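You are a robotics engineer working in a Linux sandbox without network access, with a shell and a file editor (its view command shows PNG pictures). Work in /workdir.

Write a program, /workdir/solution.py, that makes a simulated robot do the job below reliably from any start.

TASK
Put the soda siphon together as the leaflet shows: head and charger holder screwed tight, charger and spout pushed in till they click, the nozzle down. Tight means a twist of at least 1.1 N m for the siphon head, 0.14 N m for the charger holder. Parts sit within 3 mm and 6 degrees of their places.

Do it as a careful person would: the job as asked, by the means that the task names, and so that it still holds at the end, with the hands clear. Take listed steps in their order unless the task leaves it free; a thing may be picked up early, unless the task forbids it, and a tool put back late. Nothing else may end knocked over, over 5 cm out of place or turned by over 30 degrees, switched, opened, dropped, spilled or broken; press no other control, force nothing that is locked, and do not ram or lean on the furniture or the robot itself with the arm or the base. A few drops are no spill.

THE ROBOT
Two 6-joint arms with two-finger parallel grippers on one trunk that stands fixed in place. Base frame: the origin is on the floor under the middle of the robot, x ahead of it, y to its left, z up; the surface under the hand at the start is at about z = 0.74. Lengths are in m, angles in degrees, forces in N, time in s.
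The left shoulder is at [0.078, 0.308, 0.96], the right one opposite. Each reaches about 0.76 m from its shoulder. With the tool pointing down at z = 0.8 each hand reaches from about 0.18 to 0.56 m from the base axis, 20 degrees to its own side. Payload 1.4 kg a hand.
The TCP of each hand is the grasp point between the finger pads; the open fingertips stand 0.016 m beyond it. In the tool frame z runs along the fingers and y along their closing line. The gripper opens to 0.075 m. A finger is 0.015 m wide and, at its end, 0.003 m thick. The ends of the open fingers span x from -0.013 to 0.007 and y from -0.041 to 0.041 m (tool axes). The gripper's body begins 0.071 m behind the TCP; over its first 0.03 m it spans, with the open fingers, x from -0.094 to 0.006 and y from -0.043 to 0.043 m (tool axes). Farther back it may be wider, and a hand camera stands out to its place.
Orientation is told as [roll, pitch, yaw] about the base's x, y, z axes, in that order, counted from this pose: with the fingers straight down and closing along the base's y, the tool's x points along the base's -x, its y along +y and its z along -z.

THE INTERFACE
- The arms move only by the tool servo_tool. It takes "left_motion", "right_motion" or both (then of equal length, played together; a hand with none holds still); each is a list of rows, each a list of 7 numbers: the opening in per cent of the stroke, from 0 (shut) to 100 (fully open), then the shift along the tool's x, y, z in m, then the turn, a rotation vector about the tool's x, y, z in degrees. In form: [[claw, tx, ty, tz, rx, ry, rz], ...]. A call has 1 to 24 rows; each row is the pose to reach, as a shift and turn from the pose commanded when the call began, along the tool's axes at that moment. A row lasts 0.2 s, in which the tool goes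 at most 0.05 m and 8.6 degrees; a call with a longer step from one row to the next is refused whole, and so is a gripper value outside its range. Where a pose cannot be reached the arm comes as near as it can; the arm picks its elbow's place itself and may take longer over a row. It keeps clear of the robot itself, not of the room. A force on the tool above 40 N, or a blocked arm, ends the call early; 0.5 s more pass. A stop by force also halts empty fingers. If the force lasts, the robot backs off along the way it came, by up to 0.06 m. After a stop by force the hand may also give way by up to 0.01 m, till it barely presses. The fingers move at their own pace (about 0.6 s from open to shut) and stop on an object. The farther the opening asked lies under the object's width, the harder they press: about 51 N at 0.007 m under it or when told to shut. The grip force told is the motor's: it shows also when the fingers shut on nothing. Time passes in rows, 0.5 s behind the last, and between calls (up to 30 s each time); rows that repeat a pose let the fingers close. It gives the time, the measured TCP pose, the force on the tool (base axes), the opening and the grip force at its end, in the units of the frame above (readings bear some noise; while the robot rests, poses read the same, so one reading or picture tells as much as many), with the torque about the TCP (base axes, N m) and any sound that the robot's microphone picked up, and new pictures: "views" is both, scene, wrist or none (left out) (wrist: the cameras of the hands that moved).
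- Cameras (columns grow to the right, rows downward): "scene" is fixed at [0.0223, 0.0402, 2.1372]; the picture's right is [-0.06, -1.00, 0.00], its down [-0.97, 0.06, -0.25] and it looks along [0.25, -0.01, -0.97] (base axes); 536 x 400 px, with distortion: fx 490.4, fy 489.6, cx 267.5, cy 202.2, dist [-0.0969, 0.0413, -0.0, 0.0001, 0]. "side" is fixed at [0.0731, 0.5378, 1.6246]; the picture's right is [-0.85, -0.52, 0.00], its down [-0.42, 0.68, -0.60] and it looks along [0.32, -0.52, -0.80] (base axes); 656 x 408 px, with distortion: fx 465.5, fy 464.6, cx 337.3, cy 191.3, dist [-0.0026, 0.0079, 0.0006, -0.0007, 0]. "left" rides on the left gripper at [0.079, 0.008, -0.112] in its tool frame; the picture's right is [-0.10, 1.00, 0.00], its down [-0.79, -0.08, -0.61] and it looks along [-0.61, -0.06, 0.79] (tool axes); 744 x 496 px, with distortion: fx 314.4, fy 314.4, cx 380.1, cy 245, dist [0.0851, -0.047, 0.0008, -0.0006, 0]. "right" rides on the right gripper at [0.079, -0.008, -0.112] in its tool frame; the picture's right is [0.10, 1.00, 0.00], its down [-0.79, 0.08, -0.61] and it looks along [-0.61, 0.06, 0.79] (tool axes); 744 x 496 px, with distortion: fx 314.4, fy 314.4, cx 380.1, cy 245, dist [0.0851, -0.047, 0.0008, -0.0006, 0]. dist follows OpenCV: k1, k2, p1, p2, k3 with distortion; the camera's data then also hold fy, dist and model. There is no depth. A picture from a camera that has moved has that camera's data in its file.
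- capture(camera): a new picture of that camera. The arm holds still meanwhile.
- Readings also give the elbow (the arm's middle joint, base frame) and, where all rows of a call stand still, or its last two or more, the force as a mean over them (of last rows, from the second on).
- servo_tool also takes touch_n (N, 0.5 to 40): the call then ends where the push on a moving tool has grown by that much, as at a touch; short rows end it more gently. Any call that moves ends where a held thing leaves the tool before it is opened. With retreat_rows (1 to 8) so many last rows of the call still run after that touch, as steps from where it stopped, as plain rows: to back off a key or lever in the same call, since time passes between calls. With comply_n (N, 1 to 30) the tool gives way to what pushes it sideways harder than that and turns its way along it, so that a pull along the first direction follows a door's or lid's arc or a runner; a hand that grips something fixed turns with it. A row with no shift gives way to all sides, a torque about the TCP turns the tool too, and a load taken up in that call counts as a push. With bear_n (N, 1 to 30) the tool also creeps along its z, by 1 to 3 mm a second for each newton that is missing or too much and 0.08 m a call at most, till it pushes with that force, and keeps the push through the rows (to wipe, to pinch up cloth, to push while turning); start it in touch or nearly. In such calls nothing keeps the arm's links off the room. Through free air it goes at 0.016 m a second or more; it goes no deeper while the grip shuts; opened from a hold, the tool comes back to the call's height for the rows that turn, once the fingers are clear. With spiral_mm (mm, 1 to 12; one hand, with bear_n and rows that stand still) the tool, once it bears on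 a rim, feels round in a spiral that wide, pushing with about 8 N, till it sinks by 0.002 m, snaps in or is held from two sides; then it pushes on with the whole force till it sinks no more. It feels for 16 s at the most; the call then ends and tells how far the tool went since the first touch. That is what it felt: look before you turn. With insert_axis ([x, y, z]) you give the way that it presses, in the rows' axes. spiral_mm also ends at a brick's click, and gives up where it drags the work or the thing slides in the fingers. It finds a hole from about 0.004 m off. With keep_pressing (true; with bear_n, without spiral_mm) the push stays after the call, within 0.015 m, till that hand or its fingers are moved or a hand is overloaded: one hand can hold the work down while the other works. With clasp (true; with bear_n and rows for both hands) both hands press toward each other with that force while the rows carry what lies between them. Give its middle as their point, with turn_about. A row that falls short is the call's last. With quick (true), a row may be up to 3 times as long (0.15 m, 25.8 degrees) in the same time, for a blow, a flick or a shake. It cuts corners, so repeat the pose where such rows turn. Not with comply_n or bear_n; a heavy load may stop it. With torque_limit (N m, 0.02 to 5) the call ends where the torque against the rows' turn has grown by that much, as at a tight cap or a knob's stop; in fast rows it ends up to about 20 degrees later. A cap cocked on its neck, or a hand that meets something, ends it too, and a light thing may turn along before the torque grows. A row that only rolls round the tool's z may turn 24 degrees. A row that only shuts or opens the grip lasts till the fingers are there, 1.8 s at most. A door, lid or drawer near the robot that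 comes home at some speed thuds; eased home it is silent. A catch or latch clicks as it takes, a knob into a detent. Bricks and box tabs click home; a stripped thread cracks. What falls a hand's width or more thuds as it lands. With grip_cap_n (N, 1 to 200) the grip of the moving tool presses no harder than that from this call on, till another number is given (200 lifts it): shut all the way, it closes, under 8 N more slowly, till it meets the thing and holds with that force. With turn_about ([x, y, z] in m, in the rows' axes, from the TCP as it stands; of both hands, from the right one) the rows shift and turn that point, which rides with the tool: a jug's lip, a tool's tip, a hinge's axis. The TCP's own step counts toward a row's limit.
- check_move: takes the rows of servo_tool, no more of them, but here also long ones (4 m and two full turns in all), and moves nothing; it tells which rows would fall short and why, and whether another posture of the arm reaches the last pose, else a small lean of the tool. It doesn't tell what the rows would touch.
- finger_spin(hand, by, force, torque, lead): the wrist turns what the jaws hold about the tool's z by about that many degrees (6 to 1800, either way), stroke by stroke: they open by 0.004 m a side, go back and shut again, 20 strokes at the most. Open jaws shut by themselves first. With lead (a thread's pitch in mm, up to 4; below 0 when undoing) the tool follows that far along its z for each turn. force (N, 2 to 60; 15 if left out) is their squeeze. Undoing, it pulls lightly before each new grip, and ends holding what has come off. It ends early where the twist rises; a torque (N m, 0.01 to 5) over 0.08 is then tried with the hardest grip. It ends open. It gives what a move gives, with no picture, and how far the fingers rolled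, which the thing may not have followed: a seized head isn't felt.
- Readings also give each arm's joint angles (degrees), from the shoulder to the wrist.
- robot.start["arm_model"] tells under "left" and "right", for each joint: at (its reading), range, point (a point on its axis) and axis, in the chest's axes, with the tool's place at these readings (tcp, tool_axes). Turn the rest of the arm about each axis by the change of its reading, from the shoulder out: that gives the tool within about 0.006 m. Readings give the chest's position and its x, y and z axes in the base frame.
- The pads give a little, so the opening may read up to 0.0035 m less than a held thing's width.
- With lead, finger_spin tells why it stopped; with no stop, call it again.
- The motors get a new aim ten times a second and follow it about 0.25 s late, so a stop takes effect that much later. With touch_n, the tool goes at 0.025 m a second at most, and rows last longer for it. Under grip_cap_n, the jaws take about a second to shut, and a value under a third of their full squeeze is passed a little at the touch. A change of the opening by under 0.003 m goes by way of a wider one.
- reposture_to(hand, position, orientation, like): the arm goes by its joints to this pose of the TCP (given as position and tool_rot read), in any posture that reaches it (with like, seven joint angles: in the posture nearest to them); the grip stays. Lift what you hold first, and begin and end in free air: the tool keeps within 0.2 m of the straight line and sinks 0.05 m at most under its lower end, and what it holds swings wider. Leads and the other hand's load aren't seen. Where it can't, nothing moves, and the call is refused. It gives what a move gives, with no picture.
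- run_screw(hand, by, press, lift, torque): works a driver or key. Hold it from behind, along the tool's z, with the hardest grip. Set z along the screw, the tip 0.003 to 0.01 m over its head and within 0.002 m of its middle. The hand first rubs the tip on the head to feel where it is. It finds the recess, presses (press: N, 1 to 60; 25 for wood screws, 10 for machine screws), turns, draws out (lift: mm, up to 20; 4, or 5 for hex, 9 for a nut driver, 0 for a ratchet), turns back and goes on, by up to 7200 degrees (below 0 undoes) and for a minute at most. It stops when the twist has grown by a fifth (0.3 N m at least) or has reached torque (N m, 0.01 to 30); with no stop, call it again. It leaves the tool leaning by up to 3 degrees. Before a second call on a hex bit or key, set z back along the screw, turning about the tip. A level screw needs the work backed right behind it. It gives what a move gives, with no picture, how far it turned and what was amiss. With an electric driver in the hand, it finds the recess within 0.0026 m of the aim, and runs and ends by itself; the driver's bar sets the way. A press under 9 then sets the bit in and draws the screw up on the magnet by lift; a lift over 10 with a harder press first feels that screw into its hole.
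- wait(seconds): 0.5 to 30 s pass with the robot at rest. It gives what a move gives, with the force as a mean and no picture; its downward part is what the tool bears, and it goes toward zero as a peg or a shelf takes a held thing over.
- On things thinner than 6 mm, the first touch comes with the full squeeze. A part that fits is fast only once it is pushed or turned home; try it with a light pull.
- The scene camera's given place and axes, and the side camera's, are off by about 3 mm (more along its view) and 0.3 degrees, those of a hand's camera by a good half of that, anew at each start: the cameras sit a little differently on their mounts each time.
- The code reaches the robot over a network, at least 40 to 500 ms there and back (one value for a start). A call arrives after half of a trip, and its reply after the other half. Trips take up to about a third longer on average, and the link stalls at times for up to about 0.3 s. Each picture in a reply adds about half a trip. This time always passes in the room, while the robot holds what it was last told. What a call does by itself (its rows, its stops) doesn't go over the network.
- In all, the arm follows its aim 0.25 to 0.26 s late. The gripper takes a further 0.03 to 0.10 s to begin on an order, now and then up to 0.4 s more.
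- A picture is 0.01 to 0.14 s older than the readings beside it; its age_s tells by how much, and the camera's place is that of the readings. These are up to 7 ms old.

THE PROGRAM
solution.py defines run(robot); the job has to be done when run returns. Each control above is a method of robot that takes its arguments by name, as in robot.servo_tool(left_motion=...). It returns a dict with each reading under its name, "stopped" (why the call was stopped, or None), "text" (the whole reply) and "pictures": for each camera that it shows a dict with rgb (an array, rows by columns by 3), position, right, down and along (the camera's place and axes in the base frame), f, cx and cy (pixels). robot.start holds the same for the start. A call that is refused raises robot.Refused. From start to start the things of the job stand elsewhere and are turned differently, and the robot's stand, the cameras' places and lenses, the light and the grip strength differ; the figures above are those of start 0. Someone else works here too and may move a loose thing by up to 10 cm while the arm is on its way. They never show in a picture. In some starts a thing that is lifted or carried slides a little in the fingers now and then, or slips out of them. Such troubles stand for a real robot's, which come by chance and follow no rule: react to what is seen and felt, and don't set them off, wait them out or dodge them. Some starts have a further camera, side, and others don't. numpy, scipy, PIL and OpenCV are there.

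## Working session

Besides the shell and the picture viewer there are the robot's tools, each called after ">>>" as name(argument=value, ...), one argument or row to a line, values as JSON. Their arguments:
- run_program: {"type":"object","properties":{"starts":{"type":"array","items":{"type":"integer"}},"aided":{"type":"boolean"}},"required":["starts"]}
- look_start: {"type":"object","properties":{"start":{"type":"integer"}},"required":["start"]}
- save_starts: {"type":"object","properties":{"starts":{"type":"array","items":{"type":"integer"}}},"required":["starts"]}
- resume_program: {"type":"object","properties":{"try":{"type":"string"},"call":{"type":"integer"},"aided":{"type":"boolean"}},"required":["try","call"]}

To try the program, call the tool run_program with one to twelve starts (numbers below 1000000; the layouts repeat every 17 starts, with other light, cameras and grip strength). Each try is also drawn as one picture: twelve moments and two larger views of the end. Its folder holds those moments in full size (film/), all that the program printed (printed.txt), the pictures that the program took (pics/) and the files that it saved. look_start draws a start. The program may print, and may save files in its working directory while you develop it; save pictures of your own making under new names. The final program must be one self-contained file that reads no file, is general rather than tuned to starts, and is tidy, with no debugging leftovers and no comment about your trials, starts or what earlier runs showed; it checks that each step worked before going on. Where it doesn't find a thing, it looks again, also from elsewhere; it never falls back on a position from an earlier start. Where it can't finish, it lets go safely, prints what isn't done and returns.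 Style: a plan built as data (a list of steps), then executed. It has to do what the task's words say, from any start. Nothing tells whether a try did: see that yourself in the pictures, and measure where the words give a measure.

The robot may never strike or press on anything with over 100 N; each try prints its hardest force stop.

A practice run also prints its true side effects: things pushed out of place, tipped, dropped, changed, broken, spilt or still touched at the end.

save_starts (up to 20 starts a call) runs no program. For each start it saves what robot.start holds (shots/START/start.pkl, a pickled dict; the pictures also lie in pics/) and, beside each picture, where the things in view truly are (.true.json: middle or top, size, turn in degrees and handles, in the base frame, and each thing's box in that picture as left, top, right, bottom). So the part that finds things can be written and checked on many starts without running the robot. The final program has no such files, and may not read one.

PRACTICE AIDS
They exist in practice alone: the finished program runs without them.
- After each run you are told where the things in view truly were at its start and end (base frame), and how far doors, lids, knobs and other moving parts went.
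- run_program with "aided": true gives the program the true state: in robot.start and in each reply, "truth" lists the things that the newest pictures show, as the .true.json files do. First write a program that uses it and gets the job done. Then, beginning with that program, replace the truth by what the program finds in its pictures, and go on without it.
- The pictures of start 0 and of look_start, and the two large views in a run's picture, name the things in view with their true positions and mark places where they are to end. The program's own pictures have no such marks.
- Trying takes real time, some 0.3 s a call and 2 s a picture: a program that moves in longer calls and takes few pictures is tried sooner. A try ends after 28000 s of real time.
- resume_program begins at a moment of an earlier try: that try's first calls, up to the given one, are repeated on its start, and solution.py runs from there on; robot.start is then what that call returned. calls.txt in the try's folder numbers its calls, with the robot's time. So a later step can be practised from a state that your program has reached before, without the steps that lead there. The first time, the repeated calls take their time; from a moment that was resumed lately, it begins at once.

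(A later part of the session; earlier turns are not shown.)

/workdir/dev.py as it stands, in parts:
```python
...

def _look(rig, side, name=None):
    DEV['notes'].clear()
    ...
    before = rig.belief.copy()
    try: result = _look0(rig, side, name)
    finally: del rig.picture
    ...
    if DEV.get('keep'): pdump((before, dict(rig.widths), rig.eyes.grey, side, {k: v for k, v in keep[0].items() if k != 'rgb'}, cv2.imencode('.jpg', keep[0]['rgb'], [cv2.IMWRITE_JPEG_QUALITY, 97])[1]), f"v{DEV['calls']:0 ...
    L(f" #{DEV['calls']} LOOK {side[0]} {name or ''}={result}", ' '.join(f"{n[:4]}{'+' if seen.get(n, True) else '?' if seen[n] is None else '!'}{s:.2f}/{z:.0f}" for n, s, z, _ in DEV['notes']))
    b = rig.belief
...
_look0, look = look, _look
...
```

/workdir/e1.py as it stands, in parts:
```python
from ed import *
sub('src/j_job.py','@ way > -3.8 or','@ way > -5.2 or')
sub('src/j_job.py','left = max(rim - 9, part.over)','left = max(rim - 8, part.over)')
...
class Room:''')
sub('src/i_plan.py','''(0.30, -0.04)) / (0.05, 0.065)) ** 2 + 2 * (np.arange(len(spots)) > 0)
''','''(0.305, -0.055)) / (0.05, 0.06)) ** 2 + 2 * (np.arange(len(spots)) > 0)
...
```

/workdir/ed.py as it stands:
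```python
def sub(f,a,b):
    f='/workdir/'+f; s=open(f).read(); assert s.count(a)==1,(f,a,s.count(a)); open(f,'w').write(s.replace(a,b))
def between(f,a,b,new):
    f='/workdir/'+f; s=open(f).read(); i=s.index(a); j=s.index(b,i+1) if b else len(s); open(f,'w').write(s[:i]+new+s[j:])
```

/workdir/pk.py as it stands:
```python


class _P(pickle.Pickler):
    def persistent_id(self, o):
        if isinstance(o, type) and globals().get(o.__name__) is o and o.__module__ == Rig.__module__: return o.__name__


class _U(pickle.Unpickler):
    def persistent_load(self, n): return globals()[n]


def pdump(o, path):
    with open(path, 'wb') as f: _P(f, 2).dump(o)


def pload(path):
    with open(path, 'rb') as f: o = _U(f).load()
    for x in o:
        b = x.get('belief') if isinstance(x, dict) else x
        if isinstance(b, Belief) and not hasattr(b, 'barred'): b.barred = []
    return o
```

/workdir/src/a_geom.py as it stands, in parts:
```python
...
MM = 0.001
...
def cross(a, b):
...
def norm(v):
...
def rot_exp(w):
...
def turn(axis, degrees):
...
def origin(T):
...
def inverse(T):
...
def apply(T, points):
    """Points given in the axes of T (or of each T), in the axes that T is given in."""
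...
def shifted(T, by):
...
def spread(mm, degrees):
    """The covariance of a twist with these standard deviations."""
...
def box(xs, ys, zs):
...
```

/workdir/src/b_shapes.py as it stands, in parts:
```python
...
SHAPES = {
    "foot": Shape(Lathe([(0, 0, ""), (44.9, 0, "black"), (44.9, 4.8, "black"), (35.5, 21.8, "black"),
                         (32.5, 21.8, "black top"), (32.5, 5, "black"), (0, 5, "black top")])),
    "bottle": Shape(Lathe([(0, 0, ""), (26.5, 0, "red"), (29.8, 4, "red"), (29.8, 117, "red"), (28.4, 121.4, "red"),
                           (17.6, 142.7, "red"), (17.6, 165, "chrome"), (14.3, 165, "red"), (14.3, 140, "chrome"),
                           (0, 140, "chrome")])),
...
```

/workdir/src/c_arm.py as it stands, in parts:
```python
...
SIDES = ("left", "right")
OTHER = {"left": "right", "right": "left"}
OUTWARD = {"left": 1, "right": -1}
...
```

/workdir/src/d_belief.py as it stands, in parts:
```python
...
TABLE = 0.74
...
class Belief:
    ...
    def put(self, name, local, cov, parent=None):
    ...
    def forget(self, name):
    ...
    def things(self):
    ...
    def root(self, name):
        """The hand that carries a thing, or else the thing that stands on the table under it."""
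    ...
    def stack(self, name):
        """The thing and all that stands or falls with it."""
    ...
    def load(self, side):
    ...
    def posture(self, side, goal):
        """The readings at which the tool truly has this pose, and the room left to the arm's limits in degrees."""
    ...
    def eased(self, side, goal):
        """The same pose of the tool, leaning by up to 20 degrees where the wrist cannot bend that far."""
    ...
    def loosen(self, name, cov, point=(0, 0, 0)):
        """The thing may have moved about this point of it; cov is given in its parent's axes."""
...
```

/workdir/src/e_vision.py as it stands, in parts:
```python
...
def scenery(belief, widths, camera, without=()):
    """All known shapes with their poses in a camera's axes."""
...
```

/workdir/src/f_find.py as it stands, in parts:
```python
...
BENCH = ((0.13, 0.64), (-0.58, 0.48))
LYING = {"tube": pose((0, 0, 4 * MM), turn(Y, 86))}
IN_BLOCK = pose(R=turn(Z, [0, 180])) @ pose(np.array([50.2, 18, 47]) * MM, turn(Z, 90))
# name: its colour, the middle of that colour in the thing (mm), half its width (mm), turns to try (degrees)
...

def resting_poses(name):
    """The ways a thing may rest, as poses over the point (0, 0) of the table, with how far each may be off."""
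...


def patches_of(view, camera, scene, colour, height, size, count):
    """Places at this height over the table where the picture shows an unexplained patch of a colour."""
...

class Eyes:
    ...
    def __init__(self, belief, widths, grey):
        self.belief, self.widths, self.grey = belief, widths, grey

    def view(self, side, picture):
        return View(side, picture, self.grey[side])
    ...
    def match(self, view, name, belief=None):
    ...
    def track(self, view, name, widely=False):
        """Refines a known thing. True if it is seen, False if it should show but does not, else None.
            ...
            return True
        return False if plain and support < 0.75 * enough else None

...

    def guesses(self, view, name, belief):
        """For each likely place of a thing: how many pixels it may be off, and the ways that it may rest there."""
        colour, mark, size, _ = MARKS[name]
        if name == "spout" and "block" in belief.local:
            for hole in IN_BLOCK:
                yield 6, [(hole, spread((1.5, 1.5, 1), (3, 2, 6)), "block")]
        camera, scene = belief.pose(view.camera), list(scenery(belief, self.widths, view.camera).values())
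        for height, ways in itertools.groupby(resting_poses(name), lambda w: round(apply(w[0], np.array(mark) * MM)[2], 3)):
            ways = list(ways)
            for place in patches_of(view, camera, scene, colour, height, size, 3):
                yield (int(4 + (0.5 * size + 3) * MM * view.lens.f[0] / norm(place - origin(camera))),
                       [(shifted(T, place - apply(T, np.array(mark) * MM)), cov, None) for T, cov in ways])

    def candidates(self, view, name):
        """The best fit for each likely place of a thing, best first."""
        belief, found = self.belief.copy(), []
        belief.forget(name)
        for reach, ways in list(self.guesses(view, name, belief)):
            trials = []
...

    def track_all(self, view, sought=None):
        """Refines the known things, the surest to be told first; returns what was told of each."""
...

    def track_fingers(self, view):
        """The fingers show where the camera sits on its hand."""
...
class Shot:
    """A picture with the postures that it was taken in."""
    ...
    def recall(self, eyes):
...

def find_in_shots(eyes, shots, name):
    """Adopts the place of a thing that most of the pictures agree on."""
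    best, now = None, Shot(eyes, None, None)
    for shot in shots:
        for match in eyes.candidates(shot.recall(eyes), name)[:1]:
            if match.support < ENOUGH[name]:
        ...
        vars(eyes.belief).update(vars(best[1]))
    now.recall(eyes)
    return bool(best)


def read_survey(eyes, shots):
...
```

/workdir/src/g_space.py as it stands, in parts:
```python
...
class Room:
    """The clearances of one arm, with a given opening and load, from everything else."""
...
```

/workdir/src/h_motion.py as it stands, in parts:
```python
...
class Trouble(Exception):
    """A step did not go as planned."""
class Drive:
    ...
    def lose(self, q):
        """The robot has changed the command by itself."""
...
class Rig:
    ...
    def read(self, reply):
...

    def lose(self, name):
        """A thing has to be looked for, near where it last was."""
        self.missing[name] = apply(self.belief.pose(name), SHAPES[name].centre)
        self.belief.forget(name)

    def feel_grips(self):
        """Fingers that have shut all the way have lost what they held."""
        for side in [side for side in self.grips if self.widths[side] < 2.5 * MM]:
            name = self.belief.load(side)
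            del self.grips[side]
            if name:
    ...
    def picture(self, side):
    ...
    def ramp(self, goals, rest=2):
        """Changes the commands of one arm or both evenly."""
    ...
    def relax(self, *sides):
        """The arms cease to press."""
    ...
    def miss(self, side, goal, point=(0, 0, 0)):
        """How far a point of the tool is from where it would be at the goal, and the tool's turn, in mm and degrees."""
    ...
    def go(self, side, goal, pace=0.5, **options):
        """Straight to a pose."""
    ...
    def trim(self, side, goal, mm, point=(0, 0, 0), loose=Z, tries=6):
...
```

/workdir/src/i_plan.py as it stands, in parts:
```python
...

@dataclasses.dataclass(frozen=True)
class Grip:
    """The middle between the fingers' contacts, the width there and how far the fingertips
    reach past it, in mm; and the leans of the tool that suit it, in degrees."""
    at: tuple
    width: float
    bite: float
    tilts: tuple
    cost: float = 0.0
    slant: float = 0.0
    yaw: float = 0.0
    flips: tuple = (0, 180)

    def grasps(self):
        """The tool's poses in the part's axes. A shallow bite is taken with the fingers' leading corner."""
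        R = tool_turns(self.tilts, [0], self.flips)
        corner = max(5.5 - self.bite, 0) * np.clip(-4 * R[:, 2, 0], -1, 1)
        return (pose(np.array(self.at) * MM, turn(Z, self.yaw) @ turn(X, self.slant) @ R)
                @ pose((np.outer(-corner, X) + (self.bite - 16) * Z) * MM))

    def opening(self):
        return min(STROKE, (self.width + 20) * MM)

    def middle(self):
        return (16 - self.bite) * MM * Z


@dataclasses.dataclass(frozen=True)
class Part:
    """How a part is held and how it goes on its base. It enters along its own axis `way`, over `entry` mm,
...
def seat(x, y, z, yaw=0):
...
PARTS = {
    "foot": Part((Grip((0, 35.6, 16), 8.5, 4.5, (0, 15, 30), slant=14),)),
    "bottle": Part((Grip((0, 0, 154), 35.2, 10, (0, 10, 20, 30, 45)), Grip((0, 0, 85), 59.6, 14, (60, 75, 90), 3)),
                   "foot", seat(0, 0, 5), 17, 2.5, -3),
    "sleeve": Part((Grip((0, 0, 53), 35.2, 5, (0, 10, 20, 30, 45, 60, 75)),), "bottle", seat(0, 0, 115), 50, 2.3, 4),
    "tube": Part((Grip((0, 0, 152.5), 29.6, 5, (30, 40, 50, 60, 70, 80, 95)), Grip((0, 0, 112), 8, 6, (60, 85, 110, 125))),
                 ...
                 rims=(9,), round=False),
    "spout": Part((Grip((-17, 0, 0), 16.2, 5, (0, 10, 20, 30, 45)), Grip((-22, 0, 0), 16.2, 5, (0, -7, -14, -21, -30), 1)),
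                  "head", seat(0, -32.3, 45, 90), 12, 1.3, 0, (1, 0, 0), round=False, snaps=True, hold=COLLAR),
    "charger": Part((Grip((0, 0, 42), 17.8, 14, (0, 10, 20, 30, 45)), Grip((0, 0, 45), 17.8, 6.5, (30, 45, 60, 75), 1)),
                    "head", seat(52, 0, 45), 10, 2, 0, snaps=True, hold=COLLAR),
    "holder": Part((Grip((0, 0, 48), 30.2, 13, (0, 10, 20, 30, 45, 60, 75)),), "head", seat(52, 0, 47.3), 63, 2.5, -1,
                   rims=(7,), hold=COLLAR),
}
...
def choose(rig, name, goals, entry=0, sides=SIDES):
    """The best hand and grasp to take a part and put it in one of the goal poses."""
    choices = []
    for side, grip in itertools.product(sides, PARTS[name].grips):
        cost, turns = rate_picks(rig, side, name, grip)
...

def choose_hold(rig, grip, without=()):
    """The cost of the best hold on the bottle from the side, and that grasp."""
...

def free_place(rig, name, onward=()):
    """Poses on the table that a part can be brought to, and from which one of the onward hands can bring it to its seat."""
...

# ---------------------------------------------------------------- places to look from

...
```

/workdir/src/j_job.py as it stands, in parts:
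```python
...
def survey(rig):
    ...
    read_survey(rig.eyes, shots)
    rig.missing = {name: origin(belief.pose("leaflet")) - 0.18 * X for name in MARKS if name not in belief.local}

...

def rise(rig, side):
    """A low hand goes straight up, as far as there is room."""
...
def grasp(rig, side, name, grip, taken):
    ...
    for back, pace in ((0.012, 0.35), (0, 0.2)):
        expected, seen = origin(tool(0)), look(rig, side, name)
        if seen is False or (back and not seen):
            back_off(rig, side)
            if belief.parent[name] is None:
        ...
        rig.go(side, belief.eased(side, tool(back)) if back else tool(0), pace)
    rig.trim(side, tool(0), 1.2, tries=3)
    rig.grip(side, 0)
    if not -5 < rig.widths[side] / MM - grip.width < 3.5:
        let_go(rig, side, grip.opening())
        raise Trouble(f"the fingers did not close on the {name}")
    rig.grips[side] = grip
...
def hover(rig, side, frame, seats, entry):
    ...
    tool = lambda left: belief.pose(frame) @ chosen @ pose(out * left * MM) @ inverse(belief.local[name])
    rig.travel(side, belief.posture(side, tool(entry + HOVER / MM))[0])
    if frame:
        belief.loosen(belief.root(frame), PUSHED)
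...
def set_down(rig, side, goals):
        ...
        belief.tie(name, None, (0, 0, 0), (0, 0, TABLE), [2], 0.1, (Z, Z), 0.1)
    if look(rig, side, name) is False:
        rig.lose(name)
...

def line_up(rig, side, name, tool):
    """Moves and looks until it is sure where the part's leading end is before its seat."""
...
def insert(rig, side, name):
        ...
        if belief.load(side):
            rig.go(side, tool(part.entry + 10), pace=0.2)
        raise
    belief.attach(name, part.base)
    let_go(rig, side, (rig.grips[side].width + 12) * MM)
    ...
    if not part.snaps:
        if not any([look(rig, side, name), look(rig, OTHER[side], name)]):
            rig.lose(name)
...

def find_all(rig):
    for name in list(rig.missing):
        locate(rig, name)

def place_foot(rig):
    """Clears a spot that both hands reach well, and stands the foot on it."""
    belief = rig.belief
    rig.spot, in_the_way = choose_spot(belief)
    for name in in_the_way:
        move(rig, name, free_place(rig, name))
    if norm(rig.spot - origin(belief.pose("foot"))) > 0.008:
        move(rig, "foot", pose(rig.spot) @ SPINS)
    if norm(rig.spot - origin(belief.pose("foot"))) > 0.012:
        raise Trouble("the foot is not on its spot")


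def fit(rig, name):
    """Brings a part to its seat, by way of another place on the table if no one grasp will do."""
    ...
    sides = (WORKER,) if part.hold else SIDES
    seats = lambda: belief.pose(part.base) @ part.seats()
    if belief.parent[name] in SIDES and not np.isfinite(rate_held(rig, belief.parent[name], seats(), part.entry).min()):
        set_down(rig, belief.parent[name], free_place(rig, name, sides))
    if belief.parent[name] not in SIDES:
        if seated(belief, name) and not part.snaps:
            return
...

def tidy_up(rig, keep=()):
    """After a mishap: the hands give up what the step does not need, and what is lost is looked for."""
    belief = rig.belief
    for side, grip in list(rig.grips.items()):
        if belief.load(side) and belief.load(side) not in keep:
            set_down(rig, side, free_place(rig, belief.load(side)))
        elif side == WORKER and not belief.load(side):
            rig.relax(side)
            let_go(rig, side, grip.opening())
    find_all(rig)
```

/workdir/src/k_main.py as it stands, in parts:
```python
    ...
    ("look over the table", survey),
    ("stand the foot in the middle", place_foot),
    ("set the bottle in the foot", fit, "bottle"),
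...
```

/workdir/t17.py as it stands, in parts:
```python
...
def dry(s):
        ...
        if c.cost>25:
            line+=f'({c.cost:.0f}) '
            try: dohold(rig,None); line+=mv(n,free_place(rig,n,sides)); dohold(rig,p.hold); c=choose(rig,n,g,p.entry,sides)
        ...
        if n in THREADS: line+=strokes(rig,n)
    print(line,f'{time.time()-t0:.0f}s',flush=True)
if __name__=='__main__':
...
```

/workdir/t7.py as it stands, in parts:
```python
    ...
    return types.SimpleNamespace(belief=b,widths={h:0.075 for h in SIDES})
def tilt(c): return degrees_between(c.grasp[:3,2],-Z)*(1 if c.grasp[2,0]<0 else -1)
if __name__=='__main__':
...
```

```bash
cd /workdir; awk '/^== /{print last, $0} /^ #[0-9]+ [0-9]+s/{last=$2}' runs/027_start13/log.txt; awk '/== step 7/,/== step 8/' runs/027_start13/log.txt | grep -v "go miss" | sed 's/ T\[[^]]*\]//; s/ F\[[^]]*\]//; s/  */ /g' | cut -c1-110 | sed -n 12,62p
```

```text
 == step 0 survey [] after call 0 real 0s cpu 0
33s == step 1 place_foot [] after call 20 real 51s cpu 16
33s == step 2 fit ['bottle'] after call 20 real 51s cpu 16
99s == step 3 fit ['sleeve'] after call 51 real 110s cpu 24
166s == step 4 fit ['tube'] after call 85 real 178s cpu 30
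230s == step 5 fit ['gasket'] after call 115 real 245s cpu 39
290s == step 6 fit ['head'] after call 146 real 302s cpu 44
349s == step 7 screw ['head'] after call 176 real 365s cpu 53
663s == step 8 swivel [] after call 310 real 956s cpu 77
698s == step 9 fit ['spout'] after call 326 real 991s cpu 81
766s == step 10 fit ['charger'] after call 366 real 1087s cpu 87
850s == step 11 fit ['holder'] after call 413 real 1233s cpu 92
904s == step 12 screw ['holder'] after call 448 real 1337s cpu 96
1153s == step 13 stand_clear [] after call 540 real 1747s cpu 105
1170s == end after call 546 real 1755s
 #186 378s servo r n18 p[ 271.7 -66.4 1015.6] w55.7/0 
 #187 LOOK r head=True righ+0.54/1 bott+0.61/1 foot+0.67/0 head+0.54/1
 #188 381s servo r n6 p[270.2 -59.1 978.4] w55.7/0 
 #189 LOOK r head=True righ+0.51/1 bott+0.66/1 foot+0.69/0 head+0.52/1
 #190 384s servo r n4 p[268.9 -55.5 967. ] w55.7/0 
 #191 386s servo r n3 p[269.1 -55.5 966.8] w55.7/0 
 #192 387s servo r n3 p[269.4 -55.5 966.8] w55.7/0 
 #193 388s servo r n3 p[269.3 -55.3 966.8] w55.7/0 
 trim False in 3 miss [-0.8 -0.8 0.2] 0.5deg
 #194 390s servo r n2 p[270.5 -54.2 966.4] w34.9/52 
 #195 396s servo r n17 p[268.5 -54.5 966. ] w34.9/52 {'torque_limit': 0.33999999999999997} 
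 #196 400s servo r n17 p[268.5 -54. 966. ] w34.9/51 {'torque_limit': 0.33999999999999997} 
 #197 404s servo r n17 p[267.9 -52.4 965.9] w34.9/52 {'torque_limit': 0.33999999999999997} 
 WIND head plan 150 went 149 twist 0.11 friction 0.10 short 0.7 (-152.0, 0.905, 0)
 #198 406s servo r n3 p[268.2 -52.9 966.2] w34.9/52 
 #199 407s servo r n2 p[268.1 -52.5 966.4] w56.0/0 
 #200 409s servo r n6 p[ 265. -45.8 1006.6] w56.0/0 
 #201 LOOK r head=True righ+0.59/1 bott+0.55/1 foot+0.71/1 bloc+0.74/0 hold+0.63/0 char+0.70/0 head+0.53/1 spo
 #202 418s servo r n24 p[ 246.2 -80.2 1016.4] w56.0/0 
 #203 421s servo r n11 p[ 274.3 -62.4 1019. ] w56.0/0 
 #204 LOOK r head=True righ+0.52/0 bott+0.50/1 foot+0.69/1 head+0.47/1
 #205 424s servo r n6 p[270. -56.2 977.6] w56.0/0 
 #206 LOOK r head=True righ+0.50/0 bott+0.47/1 foot+0.70/2 head+0.48/1
 #207 426s servo r n4 p[269.7 -54.1 966.1] w56.0/0 
 trim True in 0 miss [0.8 0.3 0.7] 0.2deg
 #208 428s servo r n2 p[269.3 -53.9 965.9] w35.0/52 
 #209 432s servo r n17 p[267.5 -54.2 965.3] w35.0/52 {'torque_limit': 0.33999999999999997} 
 #210 436s servo r n17 p[267.9 -54.3 965.4] w35.0/52 {'torque_limit': 0.33999999999999997} 
 #211 441s servo r n17 p[267.3 -54.4 964.3] w35.0/52 {'torque_limit': 0.33999999999999997} 
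 #212 444s servo r n12 p[268.2 -54.6 964.4] w35.0/52 {'torque_limit': 0.33999999999999997} 
 WIND head plan 185 went 184 twist 0.09 friction 0.10 short -0.5 (24.0, 0.904, 0)
 #213 445s servo r n3 p[268.6 -54.6 964.2] w35.0/52 
 #214 447s servo r n2 p[268.9 -54.5 964.4] w55.9/0 
 #215 449s servo r n6 p[ 266.1 -48.2 1004.5] w55.9/0 
 #216 LOOK r head=True righ+0.58/0 bott+0.52/0 foot+0.80/1 bloc+0.78/1 hold+0.64/0 char+0.73/0 head+0.48/1 spo
 #217 456s servo r n24 p[ 235.5 -88.9 1056.4] w55.9/0 
 #218 458s servo r n9 p[ 257.3 -78.4 1079.2] w55.9/0 
 #219 460s servo r n5 p[ 271.6 -63. 1018.7] w55.9/0 
 #220 LOOK r head=True righ+0.54/0 bott+0.55/1 foot+0.69/1 head+0.56/2
 #221 463s servo r n6 p[270.9 -58. 976.1] w55.9/0 
 #222 LOOK r head=True righ+0.52/0 bott+0.48/1 foot+0.70/2 head+0.49/2
 #223 466s servo r n4 p[268.9 -55.1 964.7] w55.9/0 
 trim True in 0 miss [-0.5 0. 0.5] 0.2deg
 #224 468s servo r n2 p[268.8 -55. 964.6] w35.3/52 
 #225 473s servo r n17 p[267.1 -55. 964. ] w35.3/52 {'torque_limit': 0.33999999999999997} 
 #226 477s servo r n17 p[267.1 -54.7 963.7] w34.8/52 {'torque_limit': 0.33999999999999997} 
 #227 481s servo r n17 p[267.1 -54.4 963.5] w34.8/52 {'torque_limit': 0.33999999999999997} 
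 #228 485s servo r n12 p[267.9 -54.6 963.6] w34.8/51 {'torque_limit': 0.33999999999999997} 
 WIND head plan 180 went 179 twist 0.12 friction 0.10 short -1.7 (-155.0, 0.902, 0)
 #229 486s servo r n3 p[267.9 -54.3 963.5] w34.8/52 
 #230 487s servo r n2 p[267.9 -54.3 963.6] w55.9/0 
```

```bash
cd /workdir; cat > slides.py <<'EOF'
import re,sys,glob,numpy as np
for f in sorted(sum([glob.glob(f'runs/{a}*/log.txt') for a in sys.argv[1:]],[])):
    last=None; call=0; out=[]; takes=0
    for l in open(f):
        m=re.match(r' #(\d+)',l)
        if m: call=int(m[1])
        if 'TAKE' in l: last=None; takes+=1
        m=re.match(r'\s+(\w+) in hand \[([^\]]*)\] ax \[([^\]]*)\]',l)
        if m:
            v=np.array((m[2]+' '+m[3]).split(),float)
            if last is not None and last[0]==m[1]:
                d=v-last[1]
                if np.linalg.norm(d[:3])>(6 if m[1] in('tube','bottle') else 3) or np.linalg.norm(d[3:])>4: out.append(f'{m[1]}#{call}:{np.linalg.norm(d[:3]):.0f}mm/{np.linalg.norm(d[3:]):.0f}d')
            last=m[1],v
    print(f.split('/')[1],takes,*out)
EOF
python3 slides.py 013 014 015 024 026 027; grep -l "slipped\|leaves the\|thud" runs/*/log.txt
```

```text
013_start1 0
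013_start4 0
013_start9 0
014_start10 0 tube#117:10mm/4d
014_start6 0
014_start9 0 foot#34:5mm/2d
015_start10 0 tube#117:16mm/6d
015_start9 0 tube#136:121mm/50d tube#142:11mm/3d
024_start1 5 tube#168:7mm/2d tube#170:6mm/2d
024_start10 6
024_start13 0
024_start9 9 bottle#31:7mm/1d tube#147:8mm/2d
026_start10 0
026_start9 0
027_start0 9 tube#131:9mm/3d tube#133:8mm/3d tube#135:10mm/1d tube#136:6mm/1d
027_start13 8 charger#395:4mm/4d
027_start2 6
027_start5 9
runs/014_start10/log.txt
runs/014_start9/log.txt
runs/015_start10/log.txt
```

```bash
cd /workdir; for r in 027_start0 027_start13 027_start2 027_start5 024_start1 024_start9; do echo -n "$r: "; grep LOOK runs/$r/log.txt | awk '{for(i=5;i<=NF;i++) if($i ~ /!/) printf "%s%s ", $1, $i}' | cut -c1-700; echo; done; python3 - <<'EOF'
from lib import *
from truth import truth
for s in (0,3,11):
    t=truth(s); print({k:(v['centre'],v['yaw'],v['tilt']) for k,v in t.items() if k in('soda charger','drying block','siphon spout','riser tube')})
EOF
```

```text
027_start0: #49spou!0.18/0 #61bott!0.12/3 #86slee!0.04/0 

027_start13: #79slee!0.14/1 #84slee!0.11/1 #348bloc!0.83/6 

027_start2: #196bott!0.10/1 #199bott!0.08/0 

027_start5: #95slee!0.22/0 #107slee!0.21/0 #119slee!0.22/0 #131slee!0.20/0 #143slee!0.21/0 #155slee!0.20/0 

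024_start1: #148slee!0.04/0 #163slee!0.04/0 

024_start9: #104char!0.14/0 #177gask!0.17/0 #177gask!0.17/0 #196gask!0.20/1 #196gask!0.22/0 

{'riser tube': ([0.552, 0.033, 0.75], -172.0, 86), 'siphon spout': ([0.319, -0.327, 0.778], -104.0, 90), 'soda charger': ([0.485, -0.351, 0.772], 150.0, 0), 'drying block': ([0.329, -0.278, 0.76], -104.0, 0)}
{'riser tube': ([0.223, -0.098, 0.75], -41.0, 86), 'siphon spout': ([0.238, -0.321, 0.778], -83.0, 90), 'soda charger': ([0.441, -0.341, 0.772], 72.0, 0), 'drying block': ([0.23, -0.272, 0.76], -83.0, 0)}
{'riser tube': ([0.433, -0.106, 0.75], -30.0, 86), 'siphon spout': ([0.224, -0.312, 0.778], -110.0, 90), 'soda charger': ([0.327, -0.368, 0.772], 6.0, 0), 'drying block': ([0.24, -0.264, 0.76], -110.0, 0)}
```

```bash
cd /workdir; cat > e2.py <<'EOF'
from ed import *
f='src/f_find.py'
sub(f,'''LYING = {"tube": pose((0, 0, 4 * MM), turn(Y, 86))}
''','')
between(f,'def resting_poses(name):','def patches_of','''@dataclasses.dataclass(frozen=True)
class Rest:
    """A way to rest on the table: the thing's height in mm, its turn from upright in degrees,
    and by how many mm and degrees these may be off."""
    height: float = 0.0
    lean: tuple = (0, 0, 0)
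    mm: float = 0.1
    degrees: float = 0.1
    fallen: bool = False

    def pose(self):
        return pose(self.height * MM * Z, rot_exp(np.radians(self.lean)))


def fallen(height, *lean):
    return Rest(height, lean, 0.7, 1, True)


RESTS = {name: [Rest()] for name in MARKS} | {
    "bottle": [Rest(), fallen(29.8, 0, 90, 0)],
    "sleeve": [Rest(), fallen(13.2, 0, 85, 0), fallen(56, 0, 180, 0)],
    "tube": [Rest(4, (0, 86, 0), 0.7, 0.5), Rest(8, (0, 21, 0), 5, 6)],
    "holder": [Rest(), fallen(15.1, 0, 90, 0)],
    "charger": [Rest(), fallen(8.9, 0, 90, 0)],
    "spout": [fallen(8.1, 78, 0, 0), fallen(8.1, -78, 0, 0)],
}


''')
between(f,'    def guesses(self','    def candidates','''    def guesses(self, view, name, belief):
        """For each likely place of a thing: how many pixels it may be off, and the ways that it may rest there."""
        colour, mark, size, turns = MARKS[name]
        if name == "spout" and "block" in belief.local:
            for hole in IN_BLOCK:
                yield 6, [(hole, spread((1.5, 1.5, 1), (3, 2, 6)), "block")]
        camera, scene = belief.pose(view.camera), list(scenery(belief, self.widths, view.camera).values())
        for rest in (rest for rest in RESTS[name] if self.mishaps or not rest.fallen):
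            yaws = range(0, 360, 15) if rest.fallen and rest.lean[1] < 180 else turns
            poses = pose(TABLE * Z, turn(Z, yaws)) @ rest.pose()
            marks = apply(poses, SHAPES[name].centre if rest.fallen else np.array(mark) * MM)
            cov = spread((60, 60, rest.mm), (rest.degrees, rest.degrees, np.ptp(yaws) / len(yaws)))
            slack = (0.5 + rest.fallen) * size + 3
            for place in patches_of(view, camera, scene, colour, marks[0, 2], size, 3):
                yield (int(4 + slack * MM * view.lens.f[0] / norm(place - origin(camera))),
                       [(T, cov, None) for T in shifted(poses, place - marks)])

''')
sub(f,'''        self.belief, self.widths, self.grey = belief, widths, grey
''','''        self.belief, self.widths, self.grey = belief, widths, grey
        self.mishaps, self.misses = False, collections.Counter()
''')
sub(f,'support < 0.75 * enough else None','support < 0.55 * enough else None')
between(f,'    def track_all(self','    def track_fingers','''    def track_all(self, view, sought=()):
        """Refines the known things, the surest to be told first; returns what was told of each."""
        seen = {name: self.track(view, name, name in sought) for name in MARKS if name in self.belief.local}
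        for name, verdict in seen.items():
            self.misses[name] = 0 if verdict else self.misses[name] + (verdict is False)
        return seen

''')
sub(f,'''    now.recall(eyes)


''' if False else '''            find_in_shots(eyes, shots, name)
    now.recall(eyes)
''','''            find_in_shots(eyes, shots, name)
    now.recall(eyes)
    eyes.mishaps = True
    eyes.misses.clear()
''')

f='src/h_motion.py'
between(f,'    def lose(self, name):','    def feel_grips','''    def lose(self, name):
        """A thing has to be looked for, near where it last was. What it bears is expected to be on it still."""
        belief = self.belief
        borne = [other for other in belief.stack(name) if other != name and belief.root(name) == name]
        self.missing[name] = belief.pose(name), {other: (belief.local[other], belief.parent[other]) for other in borne}
        for other in (name, *borne):
            belief.forget(other)
            self.eyes.misses[other] = 0

''')

f='src/i_plan.py'
sub(f,'''    slant: float = 0.0
    yaw: float = 0.0
''','''    slants: tuple = (0,)
    yaws: tuple = (0,)
''')
sub(f,'''        return (pose(np.array(self.at) * MM, turn(Z, self.yaw) @ turn(X, self.slant) @ R)
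                @ pose((np.outer(-corner, X) + (self.bite - 16) * Z) * MM))
''','''        frames = pose(np.array(self.at) * MM, turn(Z, self.yaws)[:, None] @ turn(X, self.slants)).reshape(-1, 1, 4, 4)
        return (frames @ pose(R=R) @ pose((np.outer(-corner, X) + (self.bite - 16) * Z) * MM)).reshape(-1, 4, 4)
''')
s=open(f).read().replace('slant=14','slants=(14,)').replace('yaw=90','yaws=(90,)'); open(f,'w').write(s)
sub(f,'''    "sleeve": Part((Grip((0, 0, 53), 35.2, 5, (0, 10, 20, 30, 45, 60, 75)),), "bottle", seat(0, 0, 115), 50, 2.3, 4),''',
'''    "sleeve": Part((Grip((0, 0, 53), 35.2, 5, (0, 10, 20, 30, 45, 60, 75)), Grip((0, 0, 16), 27.2, 6, (115, 130, 145), 3)),
                   "bottle", seat(0, 0, 115), 50, 2.3, 4),''')
sub(f,'''(0, -7, -14, -21, -30), 1)),
''','''(0, -7, -14, -21, -30), 1),
                   Grip((-19, 0, 0), 16.2, 5, (-20, -10, 0, 15, 30), 3, (-78, -60, -40, -20, 20, 40, 60, 78))),
''')
sub(f,'''    "holder": Part((Grip((0, 0, 48), 30.2, 13, (0, 10, 20, 30, 45, 60, 75)),), "head", seat(52, 0, 47.3), 63, 2.5, -1,
                   rims=(7,), hold=COLLAR),''','''    "holder": Part((Grip((0, 0, 48), 30.2, 13, (0, 10, 20, 30, 45)), Grip((0, 0, 48), 30.2, 8, (45, 60, 75), 1)),
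                   "head", seat(52, 0, 47.3), 63, 2.5, -1, rims=(7,), hold=COLLAR),''')
between(f,'''    choices = []
''','def choose_hold','''    best = Choice(np.inf, None, None, None, None)
    for grip, side in itertools.product(PARTS[name].grips, sides):
        if grip.cost < best.cost:
            (cost, turns), grasps = rate_picks(rig, side, name, grip), grip.grasps()
            for i in np.flatnonzero(cost < best.cost):
                total = cost[i] + rate_placings(rig, side, name, grip, grasps[i, None], goals, entry).min()
                best = Choice(total, side, grip, grasps[i], turns[i]) if total < best.cost else best
    return best


''')
between(f,'def free_place(rig','# ---------------------------------------------------------------- places to look from','''def rate_places(rig, name, rest, ends):
    """The cost of the best place for a part to rest in a way, and its poses there. Each of the ends
    lists the grasps (cost, hand, grip, grasp) of which one must be possible at that place."""
    belief, now = rig.belief, origin(rig.belief.pose(name))
    centred = shifted(rest.pose(), -apply(rest.pose(), SHAPES[name].centre) * [1, 1, 0])
    x, y = (a.ravel() for a in np.meshgrid(np.arange(0.22, 0.50, 0.025), np.arange(-0.36, 0.37, 0.03)))
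    places = pose(np.c_[x, y, 0 * x + TABLE])[:, None] @ SPINS[::2] @ centred
    places = places if PARTS[name].round and abs(centred[2, 2]) > 0.99 else places.reshape(-1, 1, 4, 4)
    gaps = np.minimum(crowding(belief, name, places, set(belief.things()) - {name}), off_work(name, places, rig.spot) - 0.015)
    crowded, far = 8 * ramp(gaps.min(1), 0.06, 0.012) ** 2, norm(origin(places[:, 0]) - now)
    order = np.argsort(crowded + far + np.arange(len(places)) % 7 / 3)
    chosen = order[crowded[order] < 8][:480 // places.shape[1]]
    if not (len(chosen) and all(ends)):
        return np.inf, None
    total = crowded[chosen] + 3 * far[chosen] + 3 * rest.fallen
    for options in ends:
        total += np.min([cost + rate_placings(rig, side, name, grip, grasp[None], places[chosen].reshape(-1, 4, 4))
                         .reshape(len(chosen), -1).min(1) for cost, side, grip, grasp in options], 0)
    return total.min(), places[chosen[total.argmin()]]


def free_place(rig, name, onward=()):
    """Poses on the table that a part can be brought to, and from which one of the onward hands can bring it to its seat."""
    belief, part, hand = rig.belief, PARTS[name], rig.belief.root(name)
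    ends = [[(0, hand, rig.grips[hand], inverse(belief.local[name]))] if hand in SIDES else
            [(cost, side, grip, grasp) for side in SIDES if side not in rig.grips for grip in part.grips
             for cost, grasp in zip(rate_picks(rig, side, name, grip)[0], grip.grasps())]]
    if onward:
        seats = belief.pose(part.base) @ part.seats()
        ends.append([(cost, side, grip, grasp) for side in onward for grip in part.grips for cost, grasp in zip(
            rate_placings(rig, side, name, grip, grip.grasps(), seats, part.entry).min(1) + grip.cost, grip.grasps())])
    ends = [sorted((option for option in options if option[0] < np.inf), key=lambda option: option[0]) for options in ends]
    for count in (7, 40):
        cost, poses = min((rate_places(rig, name, rest, [options[:count] for options in ends])
                           for rest in RESTS[name] if rest.mm < 1), key=lambda place: place[0])
        if cost < np.inf:
            return poses
    raise Trouble(f"there is no place to put the {name} down")


''')

f='src/j_job.py'
between(f,'    rig.missing = {name: origin','def rise(','''    middle = pose(origin(belief.pose("leaflet")) - 0.18 * X)
    rig.missing = {name: (middle, {}) for name in MARKS if name not in belief.local}


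def look(rig, side, *sought):
    """Takes a picture and brings the belief up to date. Tells of each thing whether it is seen, or None if unsure."""
    belief = rig.belief
    view = rig.eyes.view(side, rig.picture(side))
    for thing in belief.things():
        if belief.parent[thing] is None and thing != "leaflet":
            belief.loosen(thing, RESTLESS)
    rig.eyes.track_fingers(view)
    return rig.eyes.track_all(view, sought)


def on_its_seat(rig, name, last):
    """Whether a lost part that was last over its seat now sits there."""
    belief, part = rig.belief, PARTS.get(name)
    if part is None or part.base not in belief.local or belief.root(part.base) != "foot":
        return False
    off = inverse(belief.pose(part.base) @ part.seat) @ last
    if norm(cross(origin(off), np.array(part.way))) > 0.03:
        return False
    belief.put(name, part.seat @ spins(yaw_of(off)), spread((1, 1, 3), (2, 2, 8)), part.base)
    for side in (side for side in (WORKER, HELPER) if side not in rig.grips):
        q = viewpoint(rig, side, apply(belief.pose(name), SHAPES[name].centre)[None], subject=belief.stack(name))
        if q is not None:
            rig.travel(side, q)
            if look(rig, side, name)[name]:
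                return True
    belief.forget(name)
    return False


def search(rig, name, last):
    """Looks for a thing on the table from one place after another, first where it last was."""
    belief, shots = rig.belief, []
    hold(rig, None)
    for side in SIDES:
        rise(rig, side)
    middle = origin(belief.pose("leaflet")) - 0.18 * X
    places = [middle + (x, y, 0) for x in (-0.1, 0.08) for y in np.arange(-0.3, 0.31, 0.12)]
    for place in [np.r_[last[:2], TABLE]] + sorted(places, key=lambda p: norm(p - last)):
        points = place + np.array(box((-0.04, 0.04), (-0.04, 0.04), (0.02,)))
        side = max(SIDES, key=lambda s: place[1] * OUTWARD[s] - 0.3 * (s in rig.grips))
        park(rig, OTHER[side])
        q = viewpoint(rig, side, points, distances=(0.33, 0.4), tilts=(8, 22, 35))
        if q is not None:
            rig.travel(side, q)
            shots.append(Shot(rig.eyes, side, rig.picture(side)))
            rig.eyes.track_all(shots[-1].recall(rig.eyes))
            if len(shots) > 1 and find_in_shots(rig.eyes, shots[:-4:-1], name):
                return True
    return False


def find_all(rig):
    """Finds what is lost, and what has not shown where it should."""
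    belief = rig.belief
    for name in belief.things():
        if belief.parent.get(name, "gone") is None and rig.eyes.misses[name] > 1 - (name == "block" and "spout" in rig.missing):
            rig.lose(name)
    for name in (name for name in MARKS if name in rig.missing):
        last, borne = rig.missing[name]
        if not (on_its_seat(rig, name, last) or search(rig, name, apply(last, SHAPES[name].centre))):
            raise Trouble(f"the {name} is nowhere to be seen")
        del rig.missing[name]
        for other, (local, parent) in borne.items():
            belief.local[name] = belief.local[name] @ spins(yaw_of(last) - yaw_of(belief.pose(name)))
            belief.put(other, local, spread(0.7, (1, 1, 8)), parent)


''')
sub(f,'expected, seen = origin(tool(0)), look(rig, side, name)','expected, seen = origin(tool(0)), look(rig, side, name)[name]')
sub(f,'''    rig.trim(side, tool(0), 1.2, tries=3)
''','''    rig.trim(side, tool(0), 1.2, tries=3)
    if norm(rig.miss(side, tool(0))[0]) > 6:
        back_off(rig, side)
        raise Trouble(f"the hand does not get to the {name}")
''')
sub(f,'''    rig.travel(side, belief.posture(side, tool(entry + HOVER / MM))[0])
    if frame:''','''    hovers = np.array([tool(entry + HOVER / MM + more) for more in (20, 10, 0)])
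    cost = rate(Room(belief, rig.widths, side), hovers[:, None]) + (0, 2, 4)
    rig.travel(side, belief.posture(side, hovers[cost.argmin() if np.isfinite(cost.min()) else -1])[0])
    if frame:''')
sub(f,'if look(rig, side, name) is False:','if look(rig, side, name)[name] is False:')
sub(f,'''        look(rig, side, name)
        look(rig, other)
        if np.linalg''','''        if astray(rig, side, name):
            raise Trouble(f"the {part.base} is not where it was")
        if np.linalg''')
sub(f,'''def line_up(''','''def astray(rig, side, name):
    """Both hands look at a held part and its base; True if the siphon should show but does not."""
    mark = "bottle" if "bottle" in rig.belief.stack("foot") else "foot"
    seen = [look(rig, side, name, mark)[mark], look(rig, OTHER[side], mark)[mark]]
    return False in seen and True not in seen


def line_up(''')
sub(f,'''            rig.go(side, tool(part.entry + 10), pace=0.2)
        raise
''','''            rig.go(side, tool(part.entry + HOVER / MM), pace=0.2)
            belief.loosen("foot", PUSHED)
            if astray(rig, side, name):
                rig.lose("foot")
        raise
''')
sub(f,'any([look(rig, side, name), look(rig, OTHER[side], name)])','any([look(rig, hand, name)[name] for hand in (side, OTHER[side])])')
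between(f,'''def find_all(rig):
    for name in list''','def fit(','''def place_foot(rig, name):
    """Clears a spot that both hands reach well, and stands the foot on it."""
    belief = rig.belief
    if len(belief.stack(name)) > 1:
        return
    rig.spot, in_the_way = choose_spot(belief)
    for other in in_the_way:
        move(rig, other, free_place(rig, other))
    if norm(rig.spot - origin(belief.pose(name))) > 0.008:
        move(rig, name, pose(rig.spot) @ SPINS)
    if norm(rig.spot - origin(belief.pose(name))) > 0.012:
        raise Trouble(f"the {name} is not on its spot")


''')
sub('src/k_main.py','place_foot),','place_foot, "foot"),')
EOF
PYTHONPATH=. python3 e2.py; head -30 src/a_geom.py; grep -n "LYING\|locate\|resting_poses" src/*.py dev.py t17.py t4.py
```

```text
import copy
import dataclasses
import functools
import itertools
import re

import cv2
import numpy as np
from numpy.lib.stride_tricks import sliding_window_view
from scipy.sparse.csgraph import dijkstra
from scipy.spatial import ConvexHull
from scipy.spatial.distance import cdist
from scipy.spatial.transform import Rotation

MM = 0.001
X, Y, Z = np.eye(3)


# ---------------------------------------------------------------- geometry

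def dot(a, b):
    return np.einsum("...i,...i", a, b)


def cross(a, b):
    return a[..., [1, 2, 0]] * b[..., [2, 0, 1]] - a[..., [2, 0, 1]] * b[..., [1, 2, 0]]


def norm(v):
    return np.sqrt(dot(v, v))
```

```bash
cd /workdir; cat > e3.py <<'EOF'
from ed import *
sub('src/a_geom.py','import copy\n','import collections\nimport copy\n')
sub('src/k_main.py','place_foot, "foot"),','place_foot),')
f='src/j_job.py'
between(f,'def place_foot(','def fit(','''def place_foot(rig):
    """Clears a spot that both hands reach well, and stands the foot on it."""
    belief = rig.belief
    rig.spot, in_the_way = choose_spot(belief)
    for name in in_the_way:
        move(rig, name, free_place(rig, name))
    if norm(rig.spot - origin(belief.pose("foot"))) > 0.008:
        move(rig, "foot", pose(rig.spot) @ SPINS)
    if norm(rig.spot - origin(belief.pose("foot"))) > 0.012:
        raise Trouble("the foot is not on its spot")


''')
sub(f,'''    seats = lambda: belief.pose(part.base) @ part.seats()
''','''    seats = lambda: belief.pose(part.base) @ part.seats()
    if belief.stack("foot") == ["foot"] and norm(rig.spot - origin(belief.pose("foot"))) > 0.025:
        tidy_up(rig)
        place_foot(rig)
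''')
sub(f,'''    for name in belief.things():
        if belief.parent.get(name, "gone") is None and rig.eyes.misses[name] > 1 - (name == "block" and "spout" in rig.missing):
            rig.lose(name)
''','''    for name in [name for name in belief.things() if belief.parent[name] is None]:
        if all(rig.eyes.misses[other] > 1 for other in belief.stack(name)[:2]):
            rig.lose(name)
''')
between(f,'def tidy_up(',None,'''def tidy_up(rig, keep=()):
    """After a mishap: what is lost is looked for, and the hands give up what the step does not need."""
    belief = rig.belief
    if WORKER in rig.grips and not belief.load(WORKER):
        rig.relax(WORKER)
        let_go(rig, WORKER, rig.grips[WORKER].opening())
    find_all(rig)
    for side in SIDES:
        if belief.load(side) and belief.load(side) not in keep:
            set_down(rig, side, free_place(rig, belief.load(side)))
''')
sub('dev.py','''def _look(rig, side, name=None):''','''def _look(rig, side, *sought):''')
sub('dev.py','''_look0(rig, side, name)''','''_look0(rig, side, *sought)''')
sub('dev.py','''{name or ''}={result}"''','''{','.join(f'{n}={result[n]}' for n in sought)}"''')
EOF
PYTHONPATH=. python3 e3.py; cat > t40.py <<'EOF'
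# fallen parts at random places: can the planner bring them home?
from t17 import *
rng=np.random.default_rng(int(sys.argv[1]))
def trial(s,n,rest):
    rig=fake(s); b=rig.belief; rig.spot,away=choose_spot(b); putat(b,'foot',pose(rig.spot))
    for m in list(PARTS)[1:list(PARTS).index(n)]:
        b.put(m,PARTS[m].seat,spread(1,1),PARTS[m].base)
    p=PARTS[n]; sides=(WORKER,) if p.hold else SIDES
    if p.hold:
        al=(b.pose('bottle')@choose_hold(rig,COLLAR,without=['head'])[1])[:3,2]; y=np.clip(np.degrees(np.arctan2(al[0],-al[1])),-55,-25)
        b.local['head']=b.local['head']@seat(0,0,-8.6,y-yaw_of(b.pose('head'))); dohold(rig,COLLAR)
    while True:
        T=pose((rng.uniform(.22,.5),rng.uniform(-.36,.25),TABLE),turn(Z,rng.uniform(0,360)))@rest.pose()
        if crowding(b,n,T,set(b.things())-{n})>.02: break
    putat(b,n,T); g=b.pose(p.base)@p.seats(); t0=time.time(); line=f'{n} {rest.lean} {T[0,3]*100:.0f},{T[1,3]*100:.0f} '
    for k in range(3):
        c=choose(rig,n,g,p.entry,sides); line+=f'{c.cost:.0f} '
        if c.cost<25: break
        dohold(rig,None)
        try: goals=free_place(rig,n,sides)
        except Trouble: line+='NOPLACE '; break
        c=choose(rig,n,goals); line+=f'mv {c.side}{c.cost:.0f} up{goals[0][2,2]:.0f} '; putat(b,n,goals[0]); dohold(rig,p.hold)
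    print(line,f'{time.time()-t0:.0f}s',flush=True)
for n in sys.argv[2:]:
    for rest in RESTS[n]:
        if rest.fallen:
            for k in range(5): trial(int(rng.choice([0,5,9,13,8])),n,rest)
EOF
(timeout 560 python3 t40.py 1 bottle sleeve holder > o1.txt 2>&1 & (timeout 100 python3 t17.py 11; timeout 450 python3 t40.py 2 charger spout) > o2.txt 2>&1; wait); cat o1.txt o2.txt
```

```text
bottle (0, 90, 0) 36,24 7  0s
bottle (0, 90, 0) 39,20 17  0s
bottle (0, 90, 0) 36,19 22  0s
bottle (0, 90, 0) 28,15 6  0s
bottle (0, 90, 0) 36,12 6  0s
sleeve (0, 85, 0) 44,-4 3  0s
sleeve (0, 85, 0) 33,23 5  0s
sleeve (0, 85, 0) 41,-4 9  0s
sleeve (0, 85, 0) 43,-14 3  0s
sleeve (0, 85, 0) 46,1 3  0s
sleeve (0, 180, 0) 32,10 inf mv left6 up0 3  16s
sleeve (0, 180, 0) 35,-13 inf mv right7 up0 3  17s
sleeve (0, 180, 0) 44,-21 inf NOPLACE  16s
sleeve (0, 180, 0) 49,-3 inf NOPLACE  17s
sleeve (0, 180, 0) 39,-34 inf NOPLACE  13s
holder (0, 90, 0) 41,-1 inf mv left3 up1 inf mv left0 up1 inf mv left0 up1  15s
holder (0, 90, 0) 42,-19 inf NOPLACE  2s
holder (0, 90, 0) 37,-8 inf NOPLACE  2s
holder (0, 90, 0) 44,5 inf mv right5 up0 4  4s
holder (0, 90, 0) 29,-20 inf NOPLACE  1s
Traceback (most recent call last):
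  File "/workdir/t17.py", line 47, in <module>
    for s in map(int,sys.argv[1:]): dry(s)
                                    ~~~^^^
  File "/workdir/t17.py", line 41, in dry
    line+=f'{n[:4]} {c.side[0]}{tilt(c):.0f}:{c.cost:.0f} '
                     ~~~~~~^^^
TypeError: 'NoneType' object is not subscriptable
charger (0, 90, 0) 30,14 inf mv left4 up1 2  4s
charger (0, 90, 0) 39,8 inf mv left4 up1 2  4s
charger (0, 90, 0) 30,4 inf NOPLACE  2s
charger (0, 90, 0) 34,3 inf mv right6 up0 inf mv right4 up1 3  15s
charger (0, 90, 0) 36,18 inf mv right3 up0 inf mv right5 up1 1  18s
spout (78, 0, 0) 31,20 inf mv left3 up0 inf mv left3 up0 inf mv left3 up0  39s
spout (78, 0, 0) 47,5 inf mv left3 up0 inf mv left3 up0 inf mv left3 up0  37s
spout (78, 0, 0) 40,-11 inf mv right6 up0 8  11s
spout (78, 0, 0) 46,-9 inf mv right7 up0 8  11s
spout (78, 0, 0) 39,15 inf mv left3 up0 inf mv left3 up0 inf mv left3 up0  36s
spout (-78, 0, 0) 35,19 inf NOPLACE  10s
spout (-78, 0, 0) 33,23 inf NOPLACE  10s
spout (-78, 0, 0) 36,21 inf NOPLACE  10s
spout (-78, 0, 0) 38,2 inf NOPLACE  10s
spout (-78, 0, 0) 28,6 inf NOPLACE  10s
```

```bash
cd /workdir; sed -i 's/^def tilt(c): return /def tilt(c): return np.nan if c.grasp is None else /' t7.py; sed -i 's/{c.side\[0\]}/{(c.side or "-")[0]}/g' t17.py; cat > t41.py <<'EOF'
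import t17
from t17 import *
def dbg(rig,name,goals,entry=0,sides=SIDES):
    if name==N and entry:
        b=rig.belief; part=PARTS[name]; print('spout',origin(b.pose(name)),yaw_of(b.pose(name)))
        for grip in part.grips:
            pk=rate_picks(rig,'right',name,grip)[0]; pl=rate_placings(rig,'right',name,grip,grip.grasps(),goals,entry)
            room=room_for(rig,'right',width=(grip.width+12)*MM,without=[name]); room2=room_for(rig,'right',width=grip.opening())
            for g,a,c,(s,t,f) in zip(grip.grasps(),pk,pl,itertools.product(grip.slants,grip.tilts,grip.flips)):
                if not np.isfinite(c.min()) and not np.isfinite(a): continue
                tool=goals[c.argmin()]@g if np.isfinite(a) else b.pose(name)@g
                q,free=b.posture('right',np.array([tool,b.eased('right',backed(tool,.055)),shifted(tool,.045*Z)])); R=(room if np.isfinite(a) else room2); gp=R.gaps(q).min(0)
                print(s,t,f,f'pick {a:.1f} place {c.min():.1f}',free.round(),{k:round(v*1000) for k,v in zip(R.names,gp) if v<0.008 and k!=name})
        sys.exit()
    return ch0(rig,name,goals,entry,sides)
ch0=choose; t17.choose=dbg; N=sys.argv[2]; dry(int(sys.argv[1]))
EOF
python3 t41.py 11 spout
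```

```text
spout [ 0.24 -0.32  0.79] -20.0
0 0 0 pick inf place 1.5 [27. 34. 32.] {'block': 2, 'shoulder': -9}
0 10 0 pick inf place 0.3 [19. 25. 25.] {'block': 1, 'shoulder': -31}
0 20 0 pick inf place 2.9 [10. 16. 17.] {'block': 1, 'plate': 2, 'shoulder': -29}
0 0 0 pick inf place 0.7 [26. 33. 31.] {'block': 2, 'shoulder': -14}
0 -7 0 pick inf place 7.2 [32. 39. 37.] {'block': 1, 'shoulder': 2}
0 -14 0 pick 2.6 place inf [ 7.  6. -3.] {'arm': -7}
0 -21 0 pick 2.4 place inf [ 2.  5. -8.] {'head': 7, 'arm': -25}
-60 15 0 pick inf place 6.4 [29. 15. 21.] {'bottle': -23, 'sleeve': -22, 'tube': -17, 'gasket': -15, 'head': -30, 'block': -14, 'plate': -33, 'arm': -45}
-40 15 0 pick inf place 2.2 [34. 32. 37.] {'gasket': 8, 'head': -41, 'block': -10, 'plate': -7, 'arm': -2}
-20 15 0 pick inf place 1.5 [22. 29. 27.] {'block': -5, 'shoulder': 7}
20 0 0 pick inf place 3.2 [25. 32. 30.] {'block': -5, 'shoulder': -20}
20 15 0 pick inf place 0.9 [12. 18. 18.] {'block': -5, 'plate': 4, 'shoulder': -38}
40 0 0 pick inf place 3.6 [30. 37. 33.] {'block': -10, 'plate': 4, 'shoulder': 6}
40 15 0 pick inf place 1.8 [17. 24. 21.] {'block': -10, 'plate': -17, 'shoulder': -22}
60 15 0 pick inf place 5.3 [29. 34. 29.] {'block': -14, 'plate': -47, 'shoulder': 5}
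```

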